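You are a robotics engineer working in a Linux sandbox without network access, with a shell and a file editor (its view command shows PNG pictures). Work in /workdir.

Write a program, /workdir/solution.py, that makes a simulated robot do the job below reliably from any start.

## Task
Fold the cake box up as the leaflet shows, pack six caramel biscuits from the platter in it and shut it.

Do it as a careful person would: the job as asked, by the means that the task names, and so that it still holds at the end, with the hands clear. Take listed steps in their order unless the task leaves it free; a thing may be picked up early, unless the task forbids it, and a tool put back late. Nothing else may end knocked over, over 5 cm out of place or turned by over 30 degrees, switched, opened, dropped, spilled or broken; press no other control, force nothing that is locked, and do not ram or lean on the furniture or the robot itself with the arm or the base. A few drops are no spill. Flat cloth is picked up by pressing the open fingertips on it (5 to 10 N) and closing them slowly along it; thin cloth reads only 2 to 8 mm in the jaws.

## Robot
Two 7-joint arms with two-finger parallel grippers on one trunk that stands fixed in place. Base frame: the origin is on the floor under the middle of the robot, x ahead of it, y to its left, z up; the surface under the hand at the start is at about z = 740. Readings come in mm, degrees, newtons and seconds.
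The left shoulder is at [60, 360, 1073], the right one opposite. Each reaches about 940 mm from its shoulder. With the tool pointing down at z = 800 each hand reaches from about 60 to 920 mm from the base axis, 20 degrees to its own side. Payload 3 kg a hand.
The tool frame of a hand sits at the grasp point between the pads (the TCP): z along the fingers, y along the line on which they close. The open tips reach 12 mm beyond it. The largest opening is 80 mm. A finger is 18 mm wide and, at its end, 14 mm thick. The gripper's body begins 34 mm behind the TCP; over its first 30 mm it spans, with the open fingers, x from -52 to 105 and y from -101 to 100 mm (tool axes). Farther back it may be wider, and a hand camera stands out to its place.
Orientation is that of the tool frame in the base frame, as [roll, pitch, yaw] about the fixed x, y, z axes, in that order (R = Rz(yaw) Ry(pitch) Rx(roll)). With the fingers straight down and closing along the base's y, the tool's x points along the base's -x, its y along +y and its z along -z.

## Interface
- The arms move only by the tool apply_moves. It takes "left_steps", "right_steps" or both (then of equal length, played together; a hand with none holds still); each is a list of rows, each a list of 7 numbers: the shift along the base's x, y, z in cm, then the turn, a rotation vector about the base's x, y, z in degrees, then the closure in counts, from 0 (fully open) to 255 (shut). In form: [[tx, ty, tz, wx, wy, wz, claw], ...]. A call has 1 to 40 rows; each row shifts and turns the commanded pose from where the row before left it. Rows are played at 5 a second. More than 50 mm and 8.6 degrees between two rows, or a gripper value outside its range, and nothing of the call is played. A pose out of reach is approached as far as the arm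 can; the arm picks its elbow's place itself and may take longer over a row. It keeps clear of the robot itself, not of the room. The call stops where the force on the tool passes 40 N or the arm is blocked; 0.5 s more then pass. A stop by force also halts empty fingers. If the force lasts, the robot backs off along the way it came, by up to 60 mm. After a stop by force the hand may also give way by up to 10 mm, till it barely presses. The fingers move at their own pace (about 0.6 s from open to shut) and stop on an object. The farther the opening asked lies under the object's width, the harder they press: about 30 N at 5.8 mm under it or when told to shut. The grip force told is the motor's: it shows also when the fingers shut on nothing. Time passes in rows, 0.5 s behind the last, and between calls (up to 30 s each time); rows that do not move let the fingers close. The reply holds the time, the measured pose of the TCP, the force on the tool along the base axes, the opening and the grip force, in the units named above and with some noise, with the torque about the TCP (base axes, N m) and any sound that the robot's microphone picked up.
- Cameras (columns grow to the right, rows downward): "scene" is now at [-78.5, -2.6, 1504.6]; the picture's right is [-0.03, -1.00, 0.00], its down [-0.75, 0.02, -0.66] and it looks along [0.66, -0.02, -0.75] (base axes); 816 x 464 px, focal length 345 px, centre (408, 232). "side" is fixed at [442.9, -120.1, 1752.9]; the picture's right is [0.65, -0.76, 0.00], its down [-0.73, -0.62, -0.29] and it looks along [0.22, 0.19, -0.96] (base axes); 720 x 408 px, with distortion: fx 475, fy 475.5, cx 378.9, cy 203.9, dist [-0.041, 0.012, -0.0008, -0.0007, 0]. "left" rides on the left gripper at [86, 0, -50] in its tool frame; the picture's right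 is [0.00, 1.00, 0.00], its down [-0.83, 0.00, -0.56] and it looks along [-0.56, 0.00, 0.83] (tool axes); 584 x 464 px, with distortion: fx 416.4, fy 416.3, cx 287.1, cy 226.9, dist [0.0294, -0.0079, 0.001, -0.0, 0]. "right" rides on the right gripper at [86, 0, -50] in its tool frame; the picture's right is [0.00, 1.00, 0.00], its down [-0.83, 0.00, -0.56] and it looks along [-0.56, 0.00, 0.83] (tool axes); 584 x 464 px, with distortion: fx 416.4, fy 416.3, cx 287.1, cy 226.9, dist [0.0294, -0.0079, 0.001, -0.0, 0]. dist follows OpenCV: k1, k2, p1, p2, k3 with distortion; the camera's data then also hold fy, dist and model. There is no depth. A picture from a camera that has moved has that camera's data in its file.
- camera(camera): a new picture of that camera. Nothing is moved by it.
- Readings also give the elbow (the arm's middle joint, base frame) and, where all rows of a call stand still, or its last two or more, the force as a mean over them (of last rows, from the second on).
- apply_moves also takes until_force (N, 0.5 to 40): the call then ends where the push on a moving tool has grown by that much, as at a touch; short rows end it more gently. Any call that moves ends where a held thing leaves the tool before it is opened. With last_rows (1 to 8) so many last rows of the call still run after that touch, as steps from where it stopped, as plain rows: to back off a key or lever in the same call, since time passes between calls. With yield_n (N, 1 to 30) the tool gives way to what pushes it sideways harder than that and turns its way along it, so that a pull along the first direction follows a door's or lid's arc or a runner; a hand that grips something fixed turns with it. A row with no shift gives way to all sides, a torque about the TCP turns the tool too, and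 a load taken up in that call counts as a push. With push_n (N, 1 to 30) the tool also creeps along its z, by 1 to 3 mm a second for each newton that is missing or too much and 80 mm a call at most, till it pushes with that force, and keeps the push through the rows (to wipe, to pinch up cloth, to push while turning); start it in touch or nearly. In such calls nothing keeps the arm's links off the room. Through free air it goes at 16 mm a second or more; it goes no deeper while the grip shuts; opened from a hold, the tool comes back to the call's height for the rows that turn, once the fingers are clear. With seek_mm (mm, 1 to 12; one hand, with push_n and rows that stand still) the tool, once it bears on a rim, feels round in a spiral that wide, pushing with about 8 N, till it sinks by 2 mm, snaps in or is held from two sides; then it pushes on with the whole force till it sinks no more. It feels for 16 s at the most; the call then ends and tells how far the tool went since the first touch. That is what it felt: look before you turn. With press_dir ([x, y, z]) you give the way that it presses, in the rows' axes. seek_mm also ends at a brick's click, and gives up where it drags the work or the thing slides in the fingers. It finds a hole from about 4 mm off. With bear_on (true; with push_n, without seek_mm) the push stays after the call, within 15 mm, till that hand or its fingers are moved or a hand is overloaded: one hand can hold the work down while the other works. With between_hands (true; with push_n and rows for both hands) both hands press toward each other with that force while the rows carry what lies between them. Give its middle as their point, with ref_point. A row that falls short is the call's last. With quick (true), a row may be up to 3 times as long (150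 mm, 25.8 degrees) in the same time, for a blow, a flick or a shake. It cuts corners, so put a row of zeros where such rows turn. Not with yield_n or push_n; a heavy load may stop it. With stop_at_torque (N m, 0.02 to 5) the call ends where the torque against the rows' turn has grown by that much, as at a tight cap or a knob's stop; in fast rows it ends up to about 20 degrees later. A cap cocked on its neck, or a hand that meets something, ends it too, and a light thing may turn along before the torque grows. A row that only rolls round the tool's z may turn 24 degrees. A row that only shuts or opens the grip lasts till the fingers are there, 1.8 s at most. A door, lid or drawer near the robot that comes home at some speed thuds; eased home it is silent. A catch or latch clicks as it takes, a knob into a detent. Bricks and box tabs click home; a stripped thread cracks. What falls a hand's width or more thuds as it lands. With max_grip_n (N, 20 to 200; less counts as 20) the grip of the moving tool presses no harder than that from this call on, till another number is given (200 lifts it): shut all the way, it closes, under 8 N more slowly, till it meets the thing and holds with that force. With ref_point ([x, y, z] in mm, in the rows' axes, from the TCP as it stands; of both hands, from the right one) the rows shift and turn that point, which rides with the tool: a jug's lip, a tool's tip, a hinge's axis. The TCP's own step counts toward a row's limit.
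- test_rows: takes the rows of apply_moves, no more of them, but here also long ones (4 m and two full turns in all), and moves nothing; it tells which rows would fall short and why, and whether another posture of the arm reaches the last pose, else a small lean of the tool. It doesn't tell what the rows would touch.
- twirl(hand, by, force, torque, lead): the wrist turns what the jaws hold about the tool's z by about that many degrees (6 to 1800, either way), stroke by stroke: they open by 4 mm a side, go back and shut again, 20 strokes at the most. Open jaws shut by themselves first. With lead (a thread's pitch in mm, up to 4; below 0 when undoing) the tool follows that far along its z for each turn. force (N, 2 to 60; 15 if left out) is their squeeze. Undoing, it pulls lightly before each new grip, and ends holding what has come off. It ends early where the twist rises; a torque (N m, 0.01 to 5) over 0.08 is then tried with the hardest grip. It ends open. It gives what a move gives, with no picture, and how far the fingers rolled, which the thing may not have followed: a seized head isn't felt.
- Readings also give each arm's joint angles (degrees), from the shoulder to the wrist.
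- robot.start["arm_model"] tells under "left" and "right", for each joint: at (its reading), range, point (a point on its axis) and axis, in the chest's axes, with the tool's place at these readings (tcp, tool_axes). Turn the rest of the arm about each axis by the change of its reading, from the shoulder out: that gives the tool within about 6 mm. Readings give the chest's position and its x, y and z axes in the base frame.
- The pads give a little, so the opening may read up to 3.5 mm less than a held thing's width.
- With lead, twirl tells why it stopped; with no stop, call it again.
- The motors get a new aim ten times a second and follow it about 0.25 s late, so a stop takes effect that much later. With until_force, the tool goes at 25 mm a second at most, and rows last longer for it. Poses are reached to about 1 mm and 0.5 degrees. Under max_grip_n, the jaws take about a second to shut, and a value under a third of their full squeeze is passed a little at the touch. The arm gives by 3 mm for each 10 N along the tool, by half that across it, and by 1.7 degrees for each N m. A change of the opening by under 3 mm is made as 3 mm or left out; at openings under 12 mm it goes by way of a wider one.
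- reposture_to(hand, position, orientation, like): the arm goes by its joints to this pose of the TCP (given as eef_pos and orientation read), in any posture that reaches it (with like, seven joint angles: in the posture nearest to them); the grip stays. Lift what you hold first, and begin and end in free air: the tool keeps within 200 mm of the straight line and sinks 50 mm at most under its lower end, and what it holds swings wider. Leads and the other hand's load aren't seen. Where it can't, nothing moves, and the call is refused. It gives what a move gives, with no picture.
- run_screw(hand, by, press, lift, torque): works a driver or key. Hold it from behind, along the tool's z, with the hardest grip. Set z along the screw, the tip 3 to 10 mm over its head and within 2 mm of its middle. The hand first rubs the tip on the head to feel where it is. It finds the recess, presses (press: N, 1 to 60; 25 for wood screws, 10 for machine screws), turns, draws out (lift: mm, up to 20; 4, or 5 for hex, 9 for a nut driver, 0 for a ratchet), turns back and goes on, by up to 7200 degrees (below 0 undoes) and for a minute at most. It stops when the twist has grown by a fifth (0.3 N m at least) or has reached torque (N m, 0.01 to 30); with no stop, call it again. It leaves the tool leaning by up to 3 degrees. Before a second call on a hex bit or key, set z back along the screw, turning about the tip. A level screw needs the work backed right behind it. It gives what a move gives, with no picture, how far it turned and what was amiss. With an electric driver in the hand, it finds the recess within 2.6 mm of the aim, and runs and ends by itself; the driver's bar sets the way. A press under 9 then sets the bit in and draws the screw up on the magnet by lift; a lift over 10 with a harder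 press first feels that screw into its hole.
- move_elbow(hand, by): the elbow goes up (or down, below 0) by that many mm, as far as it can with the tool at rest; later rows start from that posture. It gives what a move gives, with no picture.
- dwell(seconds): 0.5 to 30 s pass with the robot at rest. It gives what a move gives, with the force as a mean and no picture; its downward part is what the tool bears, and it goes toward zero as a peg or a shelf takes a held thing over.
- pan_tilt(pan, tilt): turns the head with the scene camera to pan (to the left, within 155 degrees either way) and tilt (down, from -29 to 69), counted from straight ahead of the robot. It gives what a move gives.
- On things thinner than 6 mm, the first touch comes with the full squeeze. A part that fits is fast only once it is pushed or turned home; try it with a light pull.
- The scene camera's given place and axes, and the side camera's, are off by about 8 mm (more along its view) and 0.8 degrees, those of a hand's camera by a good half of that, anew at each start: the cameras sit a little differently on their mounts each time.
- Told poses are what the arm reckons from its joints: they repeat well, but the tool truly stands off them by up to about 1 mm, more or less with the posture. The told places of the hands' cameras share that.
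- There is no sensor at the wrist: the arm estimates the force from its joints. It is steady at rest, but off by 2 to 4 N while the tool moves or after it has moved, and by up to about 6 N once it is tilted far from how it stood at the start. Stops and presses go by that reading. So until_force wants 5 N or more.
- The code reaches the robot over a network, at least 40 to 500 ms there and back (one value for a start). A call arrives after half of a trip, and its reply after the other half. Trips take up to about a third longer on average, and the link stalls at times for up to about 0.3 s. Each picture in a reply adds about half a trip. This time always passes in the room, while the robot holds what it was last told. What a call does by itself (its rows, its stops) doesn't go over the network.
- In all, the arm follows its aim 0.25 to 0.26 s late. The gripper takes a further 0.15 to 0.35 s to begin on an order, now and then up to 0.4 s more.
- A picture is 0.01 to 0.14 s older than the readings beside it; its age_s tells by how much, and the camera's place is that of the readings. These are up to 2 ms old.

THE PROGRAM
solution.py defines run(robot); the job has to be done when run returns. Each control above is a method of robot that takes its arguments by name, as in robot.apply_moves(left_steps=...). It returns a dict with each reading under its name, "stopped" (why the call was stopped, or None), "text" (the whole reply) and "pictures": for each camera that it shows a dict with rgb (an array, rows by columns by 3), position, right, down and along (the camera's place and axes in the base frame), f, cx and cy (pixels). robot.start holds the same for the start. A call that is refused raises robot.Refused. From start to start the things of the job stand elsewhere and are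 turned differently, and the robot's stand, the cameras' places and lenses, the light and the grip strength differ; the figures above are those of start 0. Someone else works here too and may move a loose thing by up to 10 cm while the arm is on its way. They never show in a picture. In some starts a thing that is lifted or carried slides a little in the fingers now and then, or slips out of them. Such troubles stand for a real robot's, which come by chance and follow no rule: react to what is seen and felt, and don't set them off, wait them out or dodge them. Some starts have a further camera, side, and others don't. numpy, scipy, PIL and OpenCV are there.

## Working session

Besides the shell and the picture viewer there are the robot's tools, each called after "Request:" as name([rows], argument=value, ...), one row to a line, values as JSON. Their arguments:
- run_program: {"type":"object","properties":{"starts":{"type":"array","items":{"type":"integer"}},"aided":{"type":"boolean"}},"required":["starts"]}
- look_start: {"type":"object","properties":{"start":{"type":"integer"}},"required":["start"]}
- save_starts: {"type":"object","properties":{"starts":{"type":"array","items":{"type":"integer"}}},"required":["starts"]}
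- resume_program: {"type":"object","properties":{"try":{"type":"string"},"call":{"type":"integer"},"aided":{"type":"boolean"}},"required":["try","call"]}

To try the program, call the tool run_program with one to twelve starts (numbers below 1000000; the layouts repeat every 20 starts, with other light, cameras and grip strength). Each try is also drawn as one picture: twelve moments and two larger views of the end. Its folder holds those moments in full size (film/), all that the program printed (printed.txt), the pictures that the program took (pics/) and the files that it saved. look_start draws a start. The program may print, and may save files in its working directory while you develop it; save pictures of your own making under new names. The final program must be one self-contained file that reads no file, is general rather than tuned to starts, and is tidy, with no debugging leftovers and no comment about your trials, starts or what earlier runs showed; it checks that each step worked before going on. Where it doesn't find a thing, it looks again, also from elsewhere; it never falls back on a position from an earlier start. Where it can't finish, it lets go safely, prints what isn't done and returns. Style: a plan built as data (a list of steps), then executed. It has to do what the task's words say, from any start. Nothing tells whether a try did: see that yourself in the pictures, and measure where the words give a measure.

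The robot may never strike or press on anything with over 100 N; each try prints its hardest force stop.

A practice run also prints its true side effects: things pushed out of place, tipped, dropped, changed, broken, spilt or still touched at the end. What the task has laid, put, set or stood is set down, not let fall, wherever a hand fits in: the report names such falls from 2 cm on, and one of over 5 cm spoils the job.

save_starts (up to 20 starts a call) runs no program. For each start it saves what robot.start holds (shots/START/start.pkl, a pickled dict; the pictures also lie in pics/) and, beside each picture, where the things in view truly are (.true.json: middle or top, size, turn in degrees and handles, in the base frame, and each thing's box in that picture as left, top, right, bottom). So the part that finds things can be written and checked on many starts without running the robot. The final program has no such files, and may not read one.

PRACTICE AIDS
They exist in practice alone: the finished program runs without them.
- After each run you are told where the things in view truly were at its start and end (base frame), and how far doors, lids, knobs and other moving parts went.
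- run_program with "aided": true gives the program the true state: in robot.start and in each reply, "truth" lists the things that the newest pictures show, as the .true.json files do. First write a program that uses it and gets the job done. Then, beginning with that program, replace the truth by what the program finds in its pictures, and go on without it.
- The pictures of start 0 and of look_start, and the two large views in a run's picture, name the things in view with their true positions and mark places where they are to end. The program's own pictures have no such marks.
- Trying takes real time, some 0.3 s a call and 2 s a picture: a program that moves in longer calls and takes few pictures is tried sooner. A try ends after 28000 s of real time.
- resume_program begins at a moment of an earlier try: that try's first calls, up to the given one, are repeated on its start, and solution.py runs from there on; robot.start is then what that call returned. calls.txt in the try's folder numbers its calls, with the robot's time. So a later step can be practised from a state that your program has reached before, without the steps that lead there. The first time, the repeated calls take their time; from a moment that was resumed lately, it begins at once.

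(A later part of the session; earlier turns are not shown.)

View /workdir/v/leaf.png

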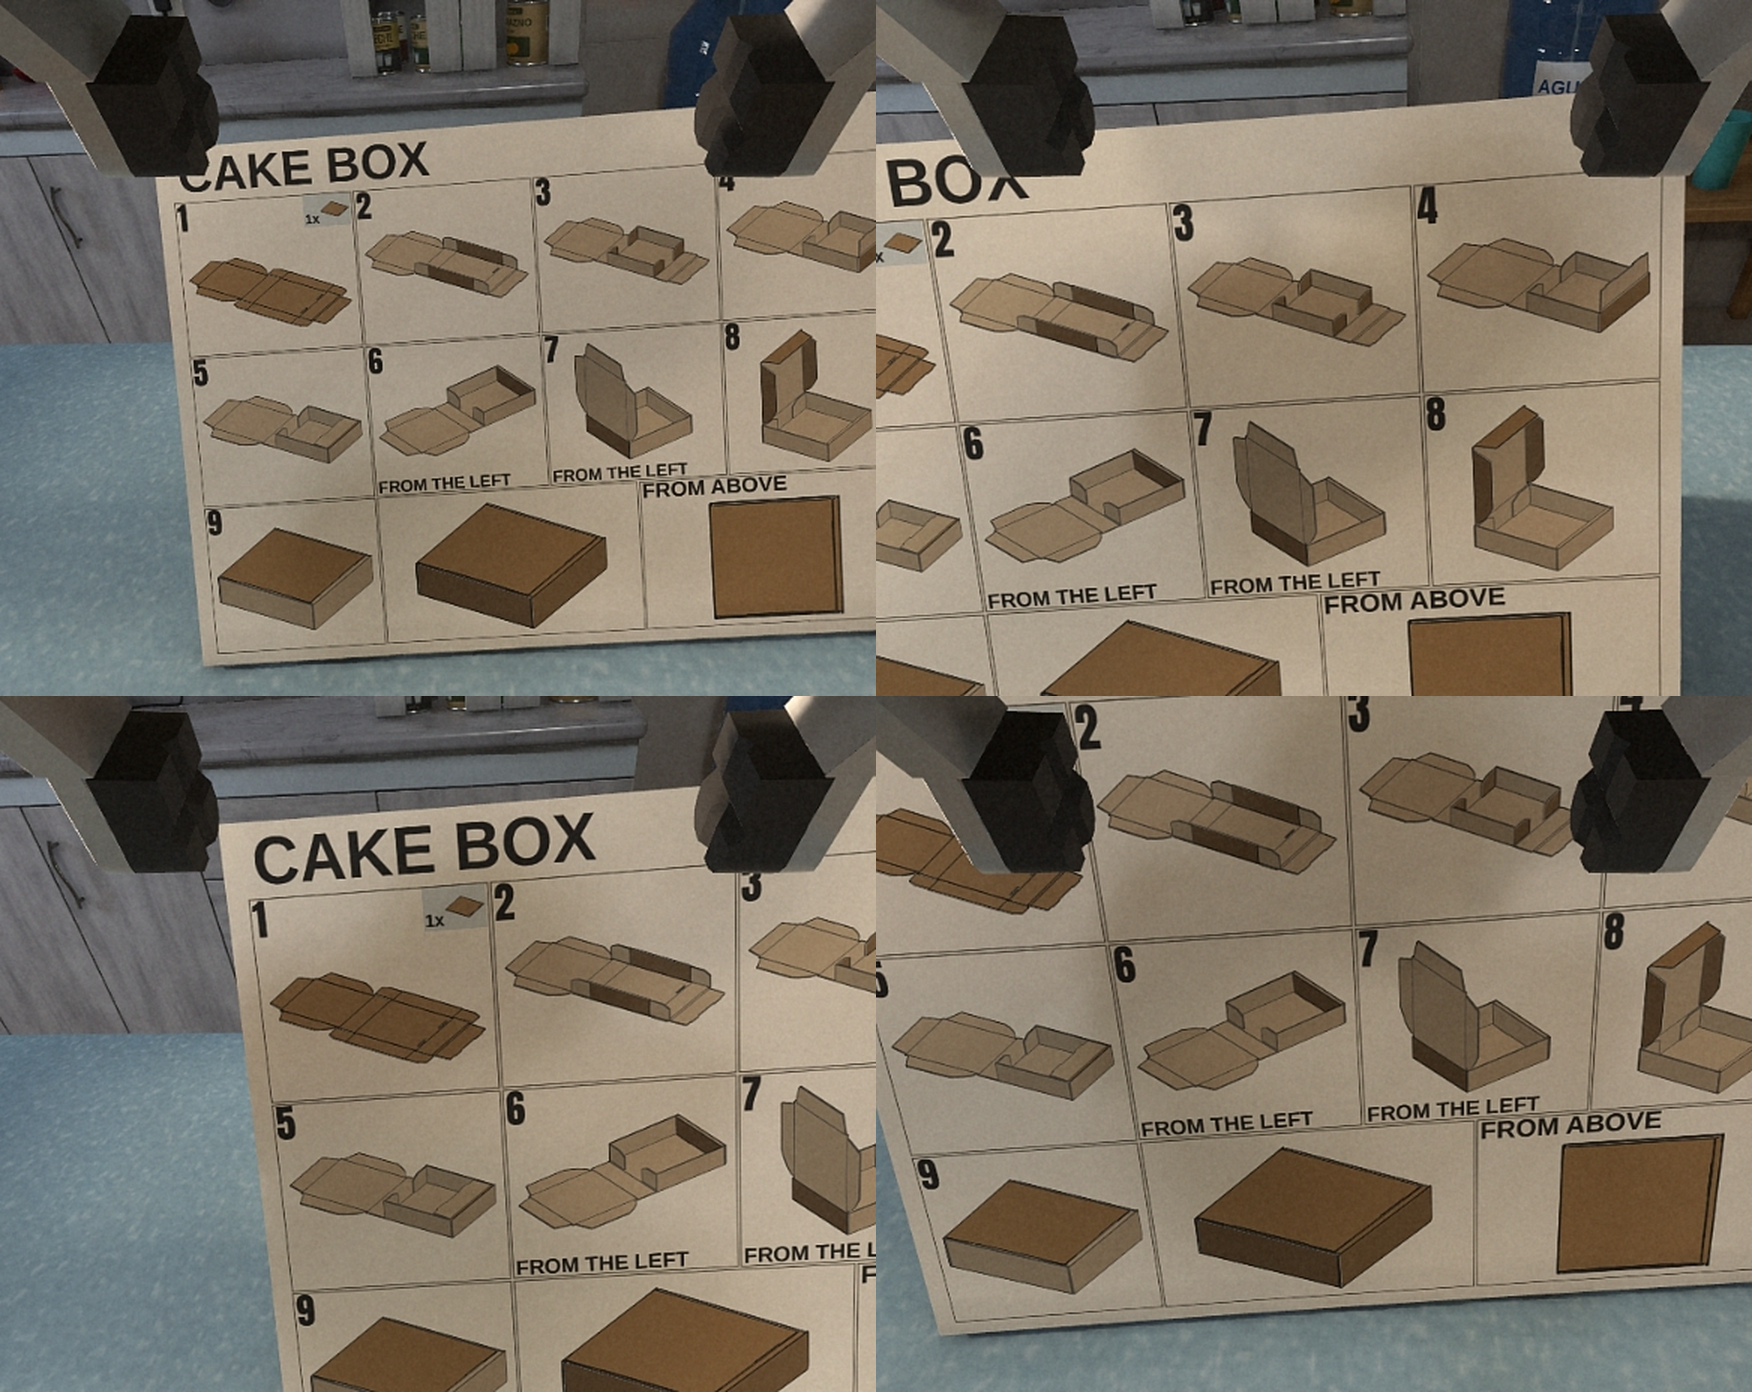

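Request:
run_program(starts=[306,307,308,309,310,311,312,313,314,315,318,319])

```text
start 306: the program ran to its end; ended at 1276 s after 668 calls; force stops 1, the hardest at 40 N; side effects: none; picture: runs/097_start306/film.png
truly, at the start (base frame, mm): cake box middle [574.0, 10.0, 741.0], turned -28.0 degrees; caramel biscuit middle [700.0, -247.0, 758.0], turned -150.0 degrees; cake box inside top [574.0, 11.0, 743.0], turned -28.0 degrees; caramel biscuit middle [777.0, -324.0, 758.0], turned 90.0 degrees; caramel biscuit middle [622.0, -247.0, 758.0], turned -70.0 degrees; caramel biscuit middle [621.0, -323.0, 758.0], turned -110.0 degrees; caramel biscuit middle [778.0, -248.0, 758.0], turned 130.0 degrees; caramel biscuit middle [699.0, -323.0, 758.0], turned 170.0 degrees; cake box back wall middle [630.0, 115.0, 741.0], turned to -0.0 degrees (shut 90.0, open 0.0); cake box right back ear middle [730.0, 61.0, 741.0], turned to 0.0 degrees (shut 90.0, open 0.0); cake box lid middle [684.0, 215.0, 741.0], turned to 0.0 degrees (shut 90.0, open 0.0); cake box right lid wing middle [777.0, 169.0, 741.0], turned to 0.0 degrees (shut 90.0, open 0.0); cake box right side middle [674.0, -44.0, 741.0], turned to 0.0 degrees (shut 90.0, open 0.0); cake box left back ear middle [529.0, 168.0, 741.0], turned to 0.0 degrees (shut 90.0, open 0.0); cake box left lid wing middle [593.0, 268.0, 741.0], turned to 0.0 degrees (shut 90.0, open 0.0); cake box left side middle [473.0, 64.0, 741.0], turned to 0.0 degrees (shut 90.0, open 0.0)
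truly, at the end (base frame, mm): cake box middle [537.0, 183.0, 741.0], turned 15.0 degrees; caramel biscuit middle [553.0, 248.0, 753.0], turned 9.0 degrees; cake box inside top [536.0, 185.0, 743.0], turned 15.0 degrees; caramel biscuit middle [487.0, 230.0, 753.0], turned -68.0 degrees; caramel biscuit middle [566.0, 198.0, 753.0], turned -148.0 degrees; caramel biscuit middle [504.0, 182.0, 753.0], turned -22.0 degrees; caramel biscuit middle [583.0, 150.0, 753.0], turned -100.0 degrees; caramel biscuit middle [516.0, 127.0, 753.0], turned 180.0 degrees; cake box wall top middle [561.0, 95.0, 791.0], turned to 87.9 degrees (shut 90.0, open 0.0); cake box left front ear middle [503.0, 79.0, 766.0], turned to 89.6 degrees (shut 90.0, open 0.0); cake box lid flap middle [559.0, 103.0, 770.0], turned to 87.0 degrees (shut 90.0, open 0.0); cake box front wall middle [562.0, 92.0, 766.0], turned to 89.4 degrees (shut 90.0, open 0.0); cake box inner wall middle [560.0, 99.0, 767.0], turned to 91.3 degrees (shut 90.0, open 0.0); cake box lid middle [535.0, 190.0, 790.0], turned to 92.7 degrees (shut 90.0, open 0.0); cake box right front ear middle [619.0, 111.0, 766.0], turned to 89.6 degrees (shut 90.0, open 0.0); cake box left lid wing middle [455.0, 165.0, 771.0], turned to 95.2 degrees (shut 90.0, open 0.0)
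truly, parts that move: cake box back wall turns from 90 (shut) to 0 (open) degrees: -0 at the start, -0.8 to 90.5 on the way, 87.4 at the end; cake box right back ear turns from 90 (shut) to 0 (open) degrees: 0 at the start, -10 to 148.2 on the way, 89.4 at the end; cake box lid turns from 90 (shut) to 0 (open) degrees: 0 at the start, -2.7 to 92.7 on the way, 92.7 at the end; cake box right lid wing turns from 90 (shut) to 0 (open) degrees: 0 at the start, 0 to 164 on the way, 95.9 at the end; cake box right side turns from 90 (shut) to 0 (open) degrees: 0 at the start, 0 to 139.4 on the way, 89.9 at the end; cake box left back ear turns from 90 (shut) to 0 (open) degrees: 0 at the start, -9.4 to 148.4 on the way, 89.4 at the end; cake box left lid wing turns from 90 (shut) to 0 (open) degrees: 0 at the start, 0 to 162.7 on the way, 95.2 at the end; cake box left side turns from 90 (shut) to 0 (open) degrees: 0 at the start, 0 to 139.1 on the way, 90.3 at the end
loosen the far side: a move was stopped: stopped in row 24 (right hand): the force on the tool passed its limit at 40 N (the readings are from after the stop); the commanded pose is now the measured one
The box is folded, packed with six biscuits and shut.

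start 307: the program ran to its end; ended at 1295 s after 663 calls; force stops 0; side effects: none; picture: runs/097_start307/film.png
truly, at the start (base frame, mm): cake box middle [587.0, 53.0, 741.0], turned 21.0 degrees; caramel biscuit middle [753.0, -251.0, 758.0], turned 110.0 degrees; cake box inside top [587.0, 55.0, 743.0], turned 21.0 degrees; caramel biscuit middle [728.0, -179.0, 758.0], turned 150.0 degrees; caramel biscuit middle [680.0, -277.0, 758.0], turned -170.0 degrees; caramel biscuit middle [606.0, -303.0, 758.0], turned -90.0 degrees; caramel biscuit middle [581.0, -232.0, 758.0], turned -50.0 degrees; caramel biscuit middle [654.0, -205.0, 758.0], turned -130.0 degrees; cake box left side middle [481.0, 13.0, 741.0], turned to 0.0 degrees (shut 90.0, open 0.0); cake box left back ear middle [439.0, 124.0, 741.0], turned to 0.0 degrees (shut 90.0, open 0.0); cake box back wall middle [545.0, 165.0, 741.0], turned to -0.0 degrees (shut 90.0, open 0.0); platter middle [667.0, -241.0, 744.0], turned 110.0 degrees; cake box left front ear middle [523.0, -100.0, 741.0], turned to -0.0 degrees (shut 90.0, open 0.0); cake box left lid wing middle [406.0, 237.0, 741.0], turned to 0.0 degrees (shut 90.0, open 0.0); cake box front wall middle [630.0, -59.0, 741.0], turned to -0.0 degrees (shut 90.0, open 0.0); cake box lid middle [505.0, 271.0, 741.0], turned to 0.0 degrees (shut 90.0, open 0.0)
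truly, at the end (base frame, mm): cake box middle [539.0, 182.0, 741.0], turned 14.0 degrees; caramel biscuit middle [559.0, 242.0, 753.0], turned -46.0 degrees; cake box inside top [539.0, 184.0, 743.0], turned 14.0 degrees; caramel biscuit middle [492.0, 227.0, 753.0], turned 39.0 degrees; caramel biscuit middle [570.0, 194.0, 753.0], turned -122.0 degrees; caramel biscuit middle [503.0, 179.0, 753.0], turned -77.0 degrees; caramel biscuit middle [584.0, 145.0, 753.0], turned -1.0 degrees; caramel biscuit middle [517.0, 128.0, 753.0], turned -161.0 degrees; cake box wall top middle [561.0, 93.0, 791.0], turned to 88.5 degrees (shut 90.0, open 0.0); cake box left front ear middle [503.0, 79.0, 766.0], turned to 89.6 degrees (shut 90.0, open 0.0); cake box front wall middle [562.0, 90.0, 766.0], turned to 89.4 degrees (shut 90.0, open 0.0); cake box lid flap middle [559.0, 101.0, 769.0], turned to 86.7 degrees (shut 90.0, open 0.0); cake box inner wall middle [560.0, 97.0, 767.0], turned to 90.7 degrees (shut 90.0, open 0.0); cake box right front ear middle [620.0, 108.0, 766.0], turned to 89.6 degrees (shut 90.0, open 0.0); cake box lid middle [537.0, 189.0, 790.0], turned to 92.9 degrees (shut 90.0, open 0.0); cake box left lid wing middle [457.0, 166.0, 771.0], turned to 96.0 degrees (shut 90.0, open 0.0)
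truly, parts that move: cake box left side turns from 90 (shut) to 0 (open) degrees: 0 at the start, 0 to 139.4 on the way, 89.9 at the end; cake box left back ear turns from 90 (shut) to 0 (open) degrees: 0 at the start, -10.1 to 148.9 on the way, 89.4 at the end; cake box back wall turns from 90 (shut) to 0 (open) degrees: -0 at the start, -0.6 to 90.5 on the way, 87.5 at the end; cake box left front ear turns from 90 (shut) to 0 (open) degrees: -0 at the start, -10.1 to 148.7 on the way, 89.6 at the end; cake box left lid wing turns from 90 (shut) to 0 (open) degrees: 0 at the start, 0 to 163.7 on the way, 96 at the end; cake box front wall turns from 90 (shut) to 0 (open) degrees: -0 at the start, -0.1 to 90.5 on the way, 89.4 at the end; cake box lid turns from 90 (shut) to 0 (open) degrees: 0 at the start, -2.7 to 92.9 on the way, 92.9 at the end; cake box right side turns from 90 (shut) to 0 (open) degrees: 0 at the start, 0 to 138.3 on the way, 89.7 at the end
The box is folded, packed with six biscuits and shut.

start 308: the program ran to its end; ended at 1294 s after 674 calls; force stops 1, the hardest at 40 N; side effects: none; picture: runs/097_start308/film.png
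truly, at the start (base frame, mm): cake box middle [544.0, 237.0, 741.0], turned -3.0 degrees; caramel biscuit middle [475.0, -65.0, 758.0], turned -110.0 degrees; cake box inside top [544.0, 239.0, 743.0], turned -3.0 degrees; caramel biscuit middle [619.0, -161.0, 758.0], turned 10.0 degrees; caramel biscuit middle [580.0, -94.0, 758.0], turned -70.0 degrees; caramel biscuit middle [541.0, -26.0, 758.0], turned -150.0 degrees; caramel biscuit middle [514.0, -132.0, 758.0], turned -30.0 degrees; caramel biscuit middle [553.0, -200.0, 758.0], turned 50.0 degrees; cake box front wall middle [538.0, 118.0, 741.0], turned to -0.0 degrees (shut 90.0, open 0.0); cake box left side middle [430.0, 242.0, 741.0], turned to 0.0 degrees (shut 90.0, open 0.0); cake box wall top middle [537.0, 90.0, 741.0], turned to -0.0 degrees (shut 90.0, open 0.0); cake box left front ear middle [425.0, 122.0, 741.0], turned to -0.0 degrees (shut 90.0, open 0.0); cake box right side middle [658.0, 232.0, 741.0], turned to 0.0 degrees (shut 90.0, open 0.0); cake box inner wall middle [536.0, 62.0, 741.0], turned to 0.0 degrees (shut 90.0, open 0.0); cake box right front ear middle [652.0, 111.0, 741.0], turned to -0.0 degrees (shut 90.0, open 0.0); cake box back wall middle [549.0, 356.0, 741.0], turned to -0.0 degrees (shut 90.0, open 0.0)
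truly, at the end (base frame, mm): cake box middle [538.0, 182.0, 741.0], turned 14.0 degrees; caramel biscuit middle [558.0, 243.0, 753.0], turned -60.0 degrees; caramel biscuit middle [493.0, 227.0, 753.0], turned -25.0 degrees; caramel biscuit middle [570.0, 194.0, 753.0], turned 20.0 degrees; caramel biscuit middle [503.0, 178.0, 753.0], turned 57.0 degrees; caramel biscuit middle [582.0, 145.0, 753.0], turned 100.0 degrees; caramel biscuit middle [516.0, 129.0, 753.0], turned 139.0 degrees; cake box wall top middle [560.0, 93.0, 791.0], turned to 88.2 degrees (shut 90.0, open 0.0); cake box left front ear middle [501.0, 79.0, 766.0], turned to 89.6 degrees (shut 90.0, open 0.0); cake box front wall middle [561.0, 90.0, 766.0], turned to 89.4 degrees (shut 90.0, open 0.0); cake box lid flap middle [558.0, 101.0, 769.0], turned to 86.7 degrees (shut 90.0, open 0.0); cake box inner wall middle [559.0, 97.0, 767.0], turned to 90.9 degrees (shut 90.0, open 0.0); cake box right front ear middle [619.0, 107.0, 766.0], turned to 89.6 degrees (shut 90.0, open 0.0); cake box lid middle [537.0, 189.0, 790.0], turned to 92.9 degrees (shut 90.0, open 0.0); cake box left lid wing middle [456.0, 166.0, 771.0], turned to 95.2 degrees (shut 90.0, open 0.0); cake box left side middle [451.0, 161.0, 766.0], turned to 90.1 degrees (shut 90.0, open 0.0)
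truly, parts that move: cake box front wall turns from 90 (shut) to 0 (open) degrees: -0 at the start, -0 to 90.7 on the way, 89.4 at the end; cake box left side turns from 90 (shut) to 0 (open) degrees: 0 at the start, 0 to 139.4 on the way, 90.1 at the end; cake box wall top turns from 90 (shut) to 0 (open) degrees: -0 at the start, -0.2 to 97.6 on the way, 88.2 at the end; cake box left front ear turns from 90 (shut) to 0 (open) degrees: -0 at the start, -10 to 153.6 on the way, 89.6 at the end; cake box right side turns from 90 (shut) to 0 (open) degrees: 0 at the start, 0 to 136.8 on the way, 89.7 at the end; cake box inner wall turns from 90 (shut) to 0 (open) degrees: 0 at the start, 0 to 110.6 on the way, 90.9 at the end; cake box right front ear turns from 90 (shut) to 0 (open) degrees: -0 at the start, -4.6 to 149.4 on the way, 89.6 at the end; cake box back wall turns from 90 (shut) to 0 (open) degrees: -0 at the start, -0.6 to 90.5 on the way, 87.5 at the end
lock the front wall: a move was stopped: stopped in row 7 (right hand): the force on the tool passed its limit at 40 N (the readings are from after the stop); the commanded pose is now the measured one
The box is folded, packed with six biscuits and shut.

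start 309: the program ran to its end; ended at 1360 s after 676 calls; force stops 2, the hardest at 40 N; side effects: caramel cake broken; picture: runs/097_start309/film.png
truly, at the start (base frame, mm): cake box middle [569.0, 201.0, 741.0], turned 7.0 degrees; caramel biscuit middle [669.0, -121.0, 758.0], turned 108.0 degrees; cake box inside top [569.0, 203.0, 743.0], turned 7.0 degrees; caramel biscuit middle [516.0, -40.0, 758.0], turned -92.0 degrees; caramel biscuit middle [672.0, -45.0, 758.0], turned 68.0 degrees; caramel biscuit middle [591.0, -118.0, 758.0], turned 28.0 degrees; caramel biscuit middle [594.0, -43.0, 758.0], turned -12.0 degrees; caramel biscuit middle [513.0, -116.0, 758.0], turned -52.0 degrees; cake box right side middle [683.0, 215.0, 741.0], turned to 0.0 degrees (shut 90.0, open 0.0); cake box front wall middle [584.0, 83.0, 741.0], turned to -0.0 degrees (shut 90.0, open 0.0); cake box back wall middle [555.0, 319.0, 741.0], turned to -0.0 degrees (shut 90.0, open 0.0); cake box right front ear middle [697.0, 96.0, 741.0], turned to -0.0 degrees (shut 90.0, open 0.0); cake box wall top middle [588.0, 55.0, 741.0], turned to -0.0 degrees (shut 90.0, open 0.0); cake box left side middle [456.0, 187.0, 741.0], turned to 0.0 degrees (shut 90.0, open 0.0); cake box right back ear middle [668.0, 333.0, 741.0], turned to 0.0 degrees (shut 90.0, open 0.0); cake box inner wall middle [591.0, 28.0, 741.0], turned to 0.0 degrees (shut 90.0, open 0.0)
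truly, at the end (base frame, mm): cake box middle [493.0, 172.0, 741.0], turned 15.0 degrees; caramel biscuit middle [509.0, 235.0, 753.0], turned -1.0 degrees; cake box inside top [493.0, 174.0, 743.0], turned 15.0 degrees; caramel biscuit middle [443.0, 215.0, 753.0], turned 78.0 degrees; caramel biscuit middle [524.0, 187.0, 753.0], turned 158.0 degrees; caramel biscuit middle [9348.0, -8552.0, -59990.0], turned 26.0 degrees; caramel biscuit middle [459.0, 169.0, 753.0], turned 61.0 degrees; caramel biscuit middle [669.0, -121.0, 758.0], turned 108.0 degrees; platter middle [592.0, -81.0, 744.0], turned -92.0 degrees; cake box right lid wing middle [510.0, 422.0, 761.0], turned to 97.0 degrees (shut 90.0, open 0.0); cake box wall top middle [517.0, 84.0, 791.0], turned to 87.9 degrees (shut 90.0, open 0.0); cake box lid flap middle [404.0, 496.0, 758.0], turned to 49.5 degrees (shut 90.0, open 0.0); cake box lid middle [431.0, 397.0, 742.0], turned to -1.3 degrees (shut 90.0, open 0.0); cake box front wall middle [518.0, 81.0, 766.0], turned to 89.4 degrees (shut 90.0, open 0.0); cake box inner wall middle [516.0, 88.0, 767.0], turned to 91.3 degrees (shut 90.0, open 0.0); cake box left front ear middle [459.0, 68.0, 766.0], turned to 89.6 degrees (shut 90.0, open 0.0)
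truly, parts that move: cake box right side turns from 90 (shut) to 0 (open) degrees: 0 at the start, 0 to 140.2 on the way, 90 at the end; cake box front wall turns from 90 (shut) to 0 (open) degrees: -0 at the start, -0.2 to 91.1 on the way, 89.4 at the end; cake box back wall turns from 90 (shut) to 0 (open) degrees: -0 at the start, -0 to 15.6 on the way, 1.2 at the end; cake box right front ear turns from 90 (shut) to 0 (open) degrees: -0 at the start, -0.6 to 150.1 on the way, 89.6 at the end; cake box wall top turns from 90 (shut) to 0 (open) degrees: -0 at the start, -0.1 to 88.8 on the way, 87.9 at the end; cake box left side turns from 90 (shut) to 0 (open) degrees: 0 at the start, 0 to 138 on the way, 89.8 at the end; cake box right back ear turns from 90 (shut) to 0 (open) degrees: 0 at the start, -11.7 to 147.1 on the way, 86.9 at the end; cake box inner wall turns from 90 (shut) to 0 (open) degrees: 0 at the start, 0 to 111.3 on the way, 91.3 at the end
crease the far side: a move was stopped: stopped in row 4 (left hand): the force on the tool passed its limit at 40 N (the readings are from after the stop); the commanded pose is now the measured one
pack biscuit 4: a move was stopped: stopped in row 1 (right hand): the force on the tool passed its limit at 40 N (the readings are from after the stop); the commanded pose is now the measured one
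pack biscuit 5: the biscuit is not where it was seen
pack biscuit 5: the biscuit is not where it was seen
pack biscuit 5: the biscuit is not where it was seen
pack biscuit 5: the biscuit is not where it was seen
pack biscuit 5: the biscuit is not where it was seen
pack biscuit 5: the biscuit is not where it was seen
pack biscuit 5: the biscuit is not where it was seen
Stopped: 7 tries to pack biscuit 5 failed. Not done: pack biscuit 5, pack biscuit 6, tuck the lid in, press the lid home, slide the box clear of the edge.

start 310: the program ran to its end; ended at 1727 s after 804 calls; force stops 1, the hardest at 40 N; side effects: none; picture: runs/097_start310/film.png
truly, at the start (base frame, mm): cake box middle [550.0, 149.0, 741.0], turned -21.0 degrees; caramel biscuit middle [594.0, -170.0, 758.0], turned -7.0 degrees; cake box inside top [550.0, 151.0, 743.0], turned -21.0 degrees; caramel biscuit middle [676.0, -241.0, 758.0], turned 113.0 degrees; caramel biscuit middle [598.0, -245.0, 758.0], turned 33.0 degrees; caramel biscuit middle [520.0, -250.0, 758.0], turned -47.0 degrees; caramel biscuit middle [672.0, -165.0, 758.0], turned 73.0 degrees; caramel biscuit middle [516.0, -174.0, 758.0], turned -87.0 degrees; cake box right side middle [656.0, 109.0, 741.0], turned to 0.0 degrees (shut 90.0, open 0.0); platter middle [596.0, -207.0, 744.0], turned -87.0 degrees; cake box front wall middle [507.0, 38.0, 741.0], turned to -0.0 degrees (shut 90.0, open 0.0); cake box right front ear middle [613.0, -4.0, 741.0], turned to -0.0 degrees (shut 90.0, open 0.0); cake box wall top middle [497.0, 12.0, 741.0], turned to -0.0 degrees (shut 90.0, open 0.0); cake box back wall middle [592.0, 261.0, 741.0], turned to -0.0 degrees (shut 90.0, open 0.0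); cake box right back ear middle [698.0, 220.0, 741.0], turned to 0.0 degrees (shut 90.0, open 0.0); cake box left side middle [443.0, 190.0, 741.0], turned to 0.0 degrees (shut 90.0, open 0.0)
truly, at the end (base frame, mm): cake box middle [493.0, 175.0, 741.0], turned 16.0 degrees; caramel biscuit middle [511.0, 237.0, 753.0], turned 3.0 degrees; cake box inside top [493.0, 177.0, 743.0], turned 16.0 degrees; caramel biscuit middle [444.0, 220.0, 753.0], turned 82.0 degrees; caramel biscuit middle [525.0, 188.0, 753.0], turned 163.0 degrees; caramel biscuit middle [460.0, 171.0, 753.0], turned 43.0 degrees; caramel biscuit middle [539.0, 138.0, 753.0], turned 114.0 degrees; caramel biscuit middle [473.0, 126.0, 753.0], turned 174.0 degrees; cake box inner wall middle [521.0, 76.0, 792.0], turned to 62.1 degrees (shut 90.0, open 0.0); cake box wall top middle [527.0, 53.0, 781.0], turned to 52.8 degrees (shut 90.0, open 0.0); cake box left front ear middle [456.0, 70.0, 770.0], turned to 90.2 degrees (shut 90.0, open 0.0); cake box right lid wing middle [509.0, 425.0, 763.0], turned to 98.1 degrees (shut 90.0, open 0.0); cake box front wall middle [523.0, 68.0, 760.0], turned to 47.5 degrees (shut 90.0, open 0.0); cake box lid flap middle [403.0, 498.0, 761.0], turned to 51.9 degrees (shut 90.0, open 0.0); cake box lid middle [430.0, 400.0, 744.0], turned to -1.7 degrees (shut 90.0, open 0.0); cake box right front ear middle [579.0, 104.0, 770.0], turned to 88.8 degrees (shut 90.0, open 0.0)
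truly, parts that move: cake box right side turns from 90 (shut) to 0 (open) degrees: 0 at the start, 0 to 138.2 on the way, 82.7 at the end; cake box front wall turns from 90 (shut) to 0 (open) degrees: -0 at the start, -0.2 to 90.9 on the way, 47.5 at the end; cake box right front ear turns from 90 (shut) to 0 (open) degrees: -0 at the start, -7.6 to 149.8 on the way, 88.8 at the end; cake box wall top turns from 90 (shut) to 0 (open) degrees: -0 at the start, -0.2 to 98 on the way, 52.8 at the end; cake box back wall turns from 90 (shut) to 0 (open) degrees: -0 at the start, -0 to 15.4 on the way, 2.1 at the end; cake box right back ear turns from 90 (shut) to 0 (open) degrees: 0 at the start, -7.5 to 145.1 on the way, 85.8 at the end; cake box left side turns from 90 (shut) to 0 (open) degrees: 0 at the start, 0 to 138.2 on the way, 82.7 at the end; cake box inner wall turns from 90 (shut) to 0 (open) degrees: 0 at the start, 0 to 109.2 on the way, 62.1 at the end
lock the front wall: a move was stopped: stopped in row 7 (right hand): the force on the tool passed its limit at 40 N (the readings are from after the stop); the commanded pose is now the measured one
crease the back wall: the box has been moved
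crease the back wall: the box has been moved
pack biscuit 5: a move was stopped: stopped in row 13 (right hand): the held thing left the tool; the commanded pose is now the measured one
pack biscuit 6: the pictures do not show it done
pack biscuit 6: a move was stopped: stopped in row 25 (right hand): the force on the tool changed by as much as was asked; the commanded pose now lies on the row's line, as far along as the tool got
pack biscuit 6: the pictures do not show it done
pack biscuit 6: a move was stopped: stopped in row 25 (right hand): the force on the tool changed by as much as was asked; the commanded pose now lies on the row's line, as far along as the tool got
pack biscuit 6: a move was stopped: stopped in row 25 (right hand): the force on the tool changed by as much as was asked; the commanded pose now lies on the row's line, as far along as the tool got
pack biscuit 6: a move was stopped: stopped in row 6 (right hand): the force on the tool changed by as much as was asked; the commanded pose now lies on the row's line, as far along as the tool got
while backing off: a move was stopped: stopped in row 3 (right hand): the force on the tool changed by as much as was asked; the commanded pose now lies on the row's line, as far along as the tool got
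pack biscuit 6: the pictures do not show it done
Stopped: 7 tries to pack biscuit 6 failed. Not done: pack biscuit 6, tuck the lid in, press the lid home, slide the box clear of the edge.

start 311: the program ran to its end; ended at 1579 s after 807 calls; force stops 2, the hardest at 40 N; side effects: none; picture: runs/097_start311/film.png
truly, at the start (base frame, mm): cake box middle [553.0, 200.0, 741.0], turned 15.0 degrees; caramel biscuit middle [522.0, -133.0, 758.0], turned -88.0 degrees; cake box inside top [553.0, 202.0, 743.0], turned 15.0 degrees; caramel biscuit middle [559.0, -64.0, 758.0], turned -168.0 degrees; caramel biscuit middle [626.0, -100.0, 758.0], turned 152.0 degrees; caramel biscuit middle [552.0, -237.0, 758.0], turned -48.0 degrees; caramel biscuit middle [589.0, -169.0, 758.0], turned -128.0 degrees; caramel biscuit middle [485.0, -202.0, 758.0], turned -8.0 degrees; cake box right side middle [664.0, 230.0, 741.0], turned to 0.0 degrees (shut 90.0, open 0.0); cake box right back ear middle [633.0, 344.0, 741.0], turned to 0.0 degrees (shut 90.0, open 0.0); cake box right front ear middle [694.0, 113.0, 741.0], turned to -0.0 degrees (shut 90.0, open 0.0); cake box back wall middle [523.0, 316.0, 741.0], turned to -0.0 degrees (shut 90.0, open 0.0); cake box front wall middle [584.0, 85.0, 741.0], turned to -0.0 degrees (shut 90.0, open 0.0); cake box wall top middle [591.0, 58.0, 741.0], turned to -0.0 degrees (shut 90.0, open 0.0); cake box leaflet middle [935.0, 183.0, 873.0], turned -110.0 degrees; cake box inner wall middle [598.0, 32.0, 741.0], turned to 0.0 degrees (shut 90.0, open 0.0)
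truly, at the end (base frame, mm): cake box middle [493.0, 172.0, 741.0], turned 16.0 degrees; caramel biscuit middle [510.0, 233.0, 753.0], turned -78.0 degrees; cake box inside top [492.0, 174.0, 743.0], turned 16.0 degrees; caramel biscuit middle [445.0, 217.0, 753.0], turned -119.0 degrees; caramel biscuit middle [524.0, 187.0, 753.0], turned 3.0 degrees; caramel biscuit middle [458.0, 167.0, 753.0], turned -38.0 degrees; caramel biscuit middle [538.0, 139.0, 753.0], turned 81.0 degrees; caramel biscuit middle [537.0, 138.0, 773.0], turned -170.0 degrees; cake box inner wall middle [521.0, 72.0, 792.0], turned to 61.3 degrees (shut 90.0, open 0.0); cake box right front ear middle [579.0, 101.0, 770.0], turned to 87.7 degrees (shut 90.0, open 0.0); cake box wall top middle [527.0, 49.0, 781.0], turned to 51.9 degrees (shut 90.0, open 0.0); cake box right side middle [582.0, 197.0, 766.0], turned to 82.7 degrees (shut 90.0, open 0.0); cake box front wall middle [523.0, 65.0, 759.0], turned to 46.7 degrees (shut 90.0, open 0.0); cake box left front ear middle [457.0, 66.0, 769.0], turned to 87.4 degrees (shut 90.0, open 0.0); cake box left side middle [404.0, 147.0, 766.0], turned to 83.2 degrees (shut 90.0, open 0.0); cake box right back ear middle [531.0, 279.0, 769.0], turned to 86.5 degrees (shut 90.0, open 0.0)
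truly, parts that move: cake box right side turns from 90 (shut) to 0 (open) degrees: 0 at the start, 0 to 138.2 on the way, 82.7 at the end; cake box right back ear turns from 90 (shut) to 0 (open) degrees: 0 at the start, -7.6 to 146.8 on the way, 86.5 at the end; cake box right front ear turns from 90 (shut) to 0 (open) degrees: -0 at the start, -7.6 to 149 on the way, 87.7 at the end; cake box back wall turns from 90 (shut) to 0 (open) degrees: -0 at the start, -0 to 17.5 on the way, 3.5 at the end; cake box front wall turns from 90 (shut) to 0 (open) degrees: -0 at the start, -0.4 to 90.9 on the way, 46.7 at the end; cake box wall top turns from 90 (shut) to 0 (open) degrees: -0 at the start, -0.1 to 97.7 on the way, 51.9 at the end; cake box inner wall turns from 90 (shut) to 0 (open) degrees: 0 at the start, -0.1 to 109.8 on the way, 61.3 at the end; cake box lid flap turns from 90 (shut) to 0 (open) degrees: 0 at the start, 0 to 97.9 on the way, 50.6 at the end
crease the far side: a move was stopped: stopped in row 4 (left hand): the force on the tool passed its limit at 40 N (the readings are from after the stop); the commanded pose is now the measured one
lock the front wall: a move was stopped: stopped in row 8 (right hand): the force on the tool passed its limit at 40 N (the readings are from after the stop); the commanded pose is now the measured one
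pack biscuit 1: the box has been moved
pack biscuit 1: the box has been moved
pack biscuit 1: the box has been moved
pack biscuit 1: the box has been moved
pack biscuit 5: the pictures do not show it done
pack biscuit 5: the pictures do not show it done
pack biscuit 5: a move was stopped: stopped in row 3 (right hand): the force on the tool changed by as much as was asked; the commanded pose now lies on the row's line, as far along as the tool got
while backing off: a move was stopped: stopped in row 3 (right hand): the force on the tool changed by as much as was asked; the commanded pose now lies on the row's line, as far along as the tool got
pack biscuit 5: the pictures do not show it done
pack biscuit 5: a move was stopped: stopped in row 4 (right hand): the force on the tool changed by as much as was asked; the commanded pose now lies on the row's line, as far along as the tool got
while backing off: a move was stopped: stopped in row 3 (right hand): the force on the tool changed by as much as was asked; the commanded pose now lies on the row's line, as far along as the tool got
pack biscuit 5: the pictures do not show it done
pack biscuit 5: a move was stopped: stopped in row 3 (right hand): the force on the tool changed by as much as was asked; the commanded pose now lies on the row's line, as far along as the tool got
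while backing off: a move was stopped: stopped in row 3 (right hand): the force on the tool changed by as much as was asked; the commanded pose now lies on the row's line, as far along as the tool got
Stopped: 7 tries to pack biscuit 5 failed. Not done: pack biscuit 5, pack biscuit 6, tuck the lid in, press the lid home, slide the box clear of the edge.

start 312: the program ran to its end; ended at 1257 s after 662 calls; force stops 0; side effects: none; picture: runs/097_start312/film.png
truly, at the start (base frame, mm): cake box middle [528.0, 134.0, 741.0], turned 6.0 degrees; caramel biscuit middle [470.0, -232.0, 758.0], turned -39.0 degrees; cake box inside top [527.0, 136.0, 743.0], turned 6.0 degrees; caramel biscuit middle [456.0, -157.0, 758.0], turned -79.0 degrees; caramel biscuit middle [533.0, -143.0, 758.0], turned 1.0 degrees; caramel biscuit middle [624.0, -203.0, 758.0], turned 121.0 degrees; caramel biscuit middle [609.0, -128.0, 758.0], turned 81.0 degrees; caramel biscuit middle [547.0, -217.0, 758.0], turned 41.0 degrees; cake box right side middle [641.0, 147.0, 741.0], turned to 0.0 degrees (shut 90.0, open 0.0); cake box right back ear middle [628.0, 265.0, 741.0], turned to 0.0 degrees (shut 90.0, open 0.0); cake box right front ear middle [655.0, 27.0, 741.0], turned to -0.0 degrees (shut 90.0, open 0.0); platter middle [540.0, -180.0, 744.0], turned -79.0 degrees; cake box back wall middle [514.0, 253.0, 741.0], turned to -0.0 degrees (shut 90.0, open 0.0); cake box front wall middle [541.0, 16.0, 741.0], turned to -0.0 degrees (shut 90.0, open 0.0); cake box wall top middle [544.0, -12.0, 741.0], turned to -0.0 degrees (shut 90.0, open 0.0); cake box inner wall middle [547.0, -39.0, 741.0], turned to 0.0 degrees (shut 90.0, open 0.0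)
truly, at the end (base frame, mm): cake box middle [536.0, 182.0, 741.0], turned 15.0 degrees; caramel biscuit middle [553.0, 244.0, 753.0], turned 91.0 degrees; cake box inside top [535.0, 184.0, 743.0], turned 15.0 degrees; caramel biscuit middle [488.0, 228.0, 753.0], turned 171.0 degrees; caramel biscuit middle [568.0, 195.0, 753.0], turned 7.0 degrees; caramel biscuit middle [501.0, 177.0, 753.0], turned 130.0 degrees; caramel biscuit middle [580.0, 147.0, 753.0], turned -150.0 degrees; caramel biscuit middle [515.0, 129.0, 753.0], turned 51.0 degrees; cake box wall top middle [559.0, 94.0, 791.0], turned to 88.6 degrees (shut 90.0, open 0.0); cake box left front ear middle [500.0, 79.0, 766.0], turned to 89.6 degrees (shut 90.0, open 0.0); cake box lid flap middle [557.0, 102.0, 770.0], turned to 87.0 degrees (shut 90.0, open 0.0); cake box front wall middle [560.0, 90.0, 766.0], turned to 89.4 degrees (shut 90.0, open 0.0); cake box inner wall middle [558.0, 97.0, 767.0], turned to 90.6 degrees (shut 90.0, open 0.0); cake box right front ear middle [617.0, 109.0, 766.0], turned to 89.6 degrees (shut 90.0, open 0.0); cake box lid middle [534.0, 189.0, 790.0], turned to 92.7 degrees (shut 90.0, open 0.0); cake box left lid wing middle [454.0, 165.0, 771.0], turned to 95.5 degrees (shut 90.0, open 0.0)
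truly, parts that move: cake box right side turns from 90 (shut) to 0 (open) degrees: 0 at the start, 0 to 139.5 on the way, 89.8 at the end; cake box right back ear turns from 90 (shut) to 0 (open) degrees: 0 at the start, -10.2 to 148.9 on the way, 89.4 at the end; cake box right front ear turns from 90 (shut) to 0 (open) degrees: -0 at the start, -8.9 to 148 on the way, 89.6 at the end; cake box back wall turns from 90 (shut) to 0 (open) degrees: -0 at the start, -0.7 to 90.5 on the way, 87.4 at the end; cake box front wall turns from 90 (shut) to 0 (open) degrees: -0 at the start, -0 to 90.5 on the way, 89.4 at the end; cake box wall top turns from 90 (shut) to 0 (open) degrees: -0 at the start, -0.1 to 97.6 on the way, 88.6 at the end; cake box inner wall turns from 90 (shut) to 0 (open) degrees: 0 at the start, 0 to 108.7 on the way, 90.6 at the end; cake box right lid wing turns from 90 (shut) to 0 (open) degrees: 0 at the start, 0 to 162.8 on the way, 95.3 at the end
The box is folded, packed with six biscuits and shut.

start 313: the program ran to its end; ended at 1246 s after 676 calls; force stops 0; side effects: none; picture: runs/097_start313/film.png
truly, at the start (base frame, mm): cake box middle [567.0, 158.0, 741.0], turned -16.0 degrees; caramel biscuit middle [581.0, -193.0, 758.0], turned -103.0 degrees; cake box inside top [567.0, 159.0, 743.0], turned -16.0 degrees; caramel biscuit middle [509.0, -111.0, 758.0], turned -143.0 degrees; caramel biscuit middle [501.0, -267.0, 758.0], turned 17.0 degrees; caramel biscuit middle [585.0, -115.0, 758.0], turned 177.0 degrees; caramel biscuit middle [505.0, -189.0, 758.0], turned -63.0 degrees; caramel biscuit middle [577.0, -271.0, 758.0], turned -23.0 degrees; cake box front wall middle [533.0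, 43.0, 741.0], turned to -0.0 degrees (shut 90.0, open 0.0); cake box left front ear middle [423.0, 74.0, 741.0], turned to -0.0 degrees (shut 90.0, open 0.0); cake box wall top middle [525.0, 16.0, 741.0], turned to -0.0 degrees (shut 90.0, open 0.0); cake box inner wall middle [517.0, -10.0, 741.0], turned to 0.0 degrees (shut 90.0, open 0.0); cake box left side middle [457.0, 190.0, 741.0], turned to 0.0 degrees (shut 90.0, open 0.0); cake box right front ear middle [642.0, 10.0, 741.0], turned to -0.0 degrees (shut 90.0, open 0.0); cake box right side middle [676.0, 125.0, 741.0], turned to 0.0 degrees (shut 90.0, open 0.0); cake box back wall middle [600.0, 272.0, 741.0], turned to -0.0 degrees (shut 90.0, open 0.0)
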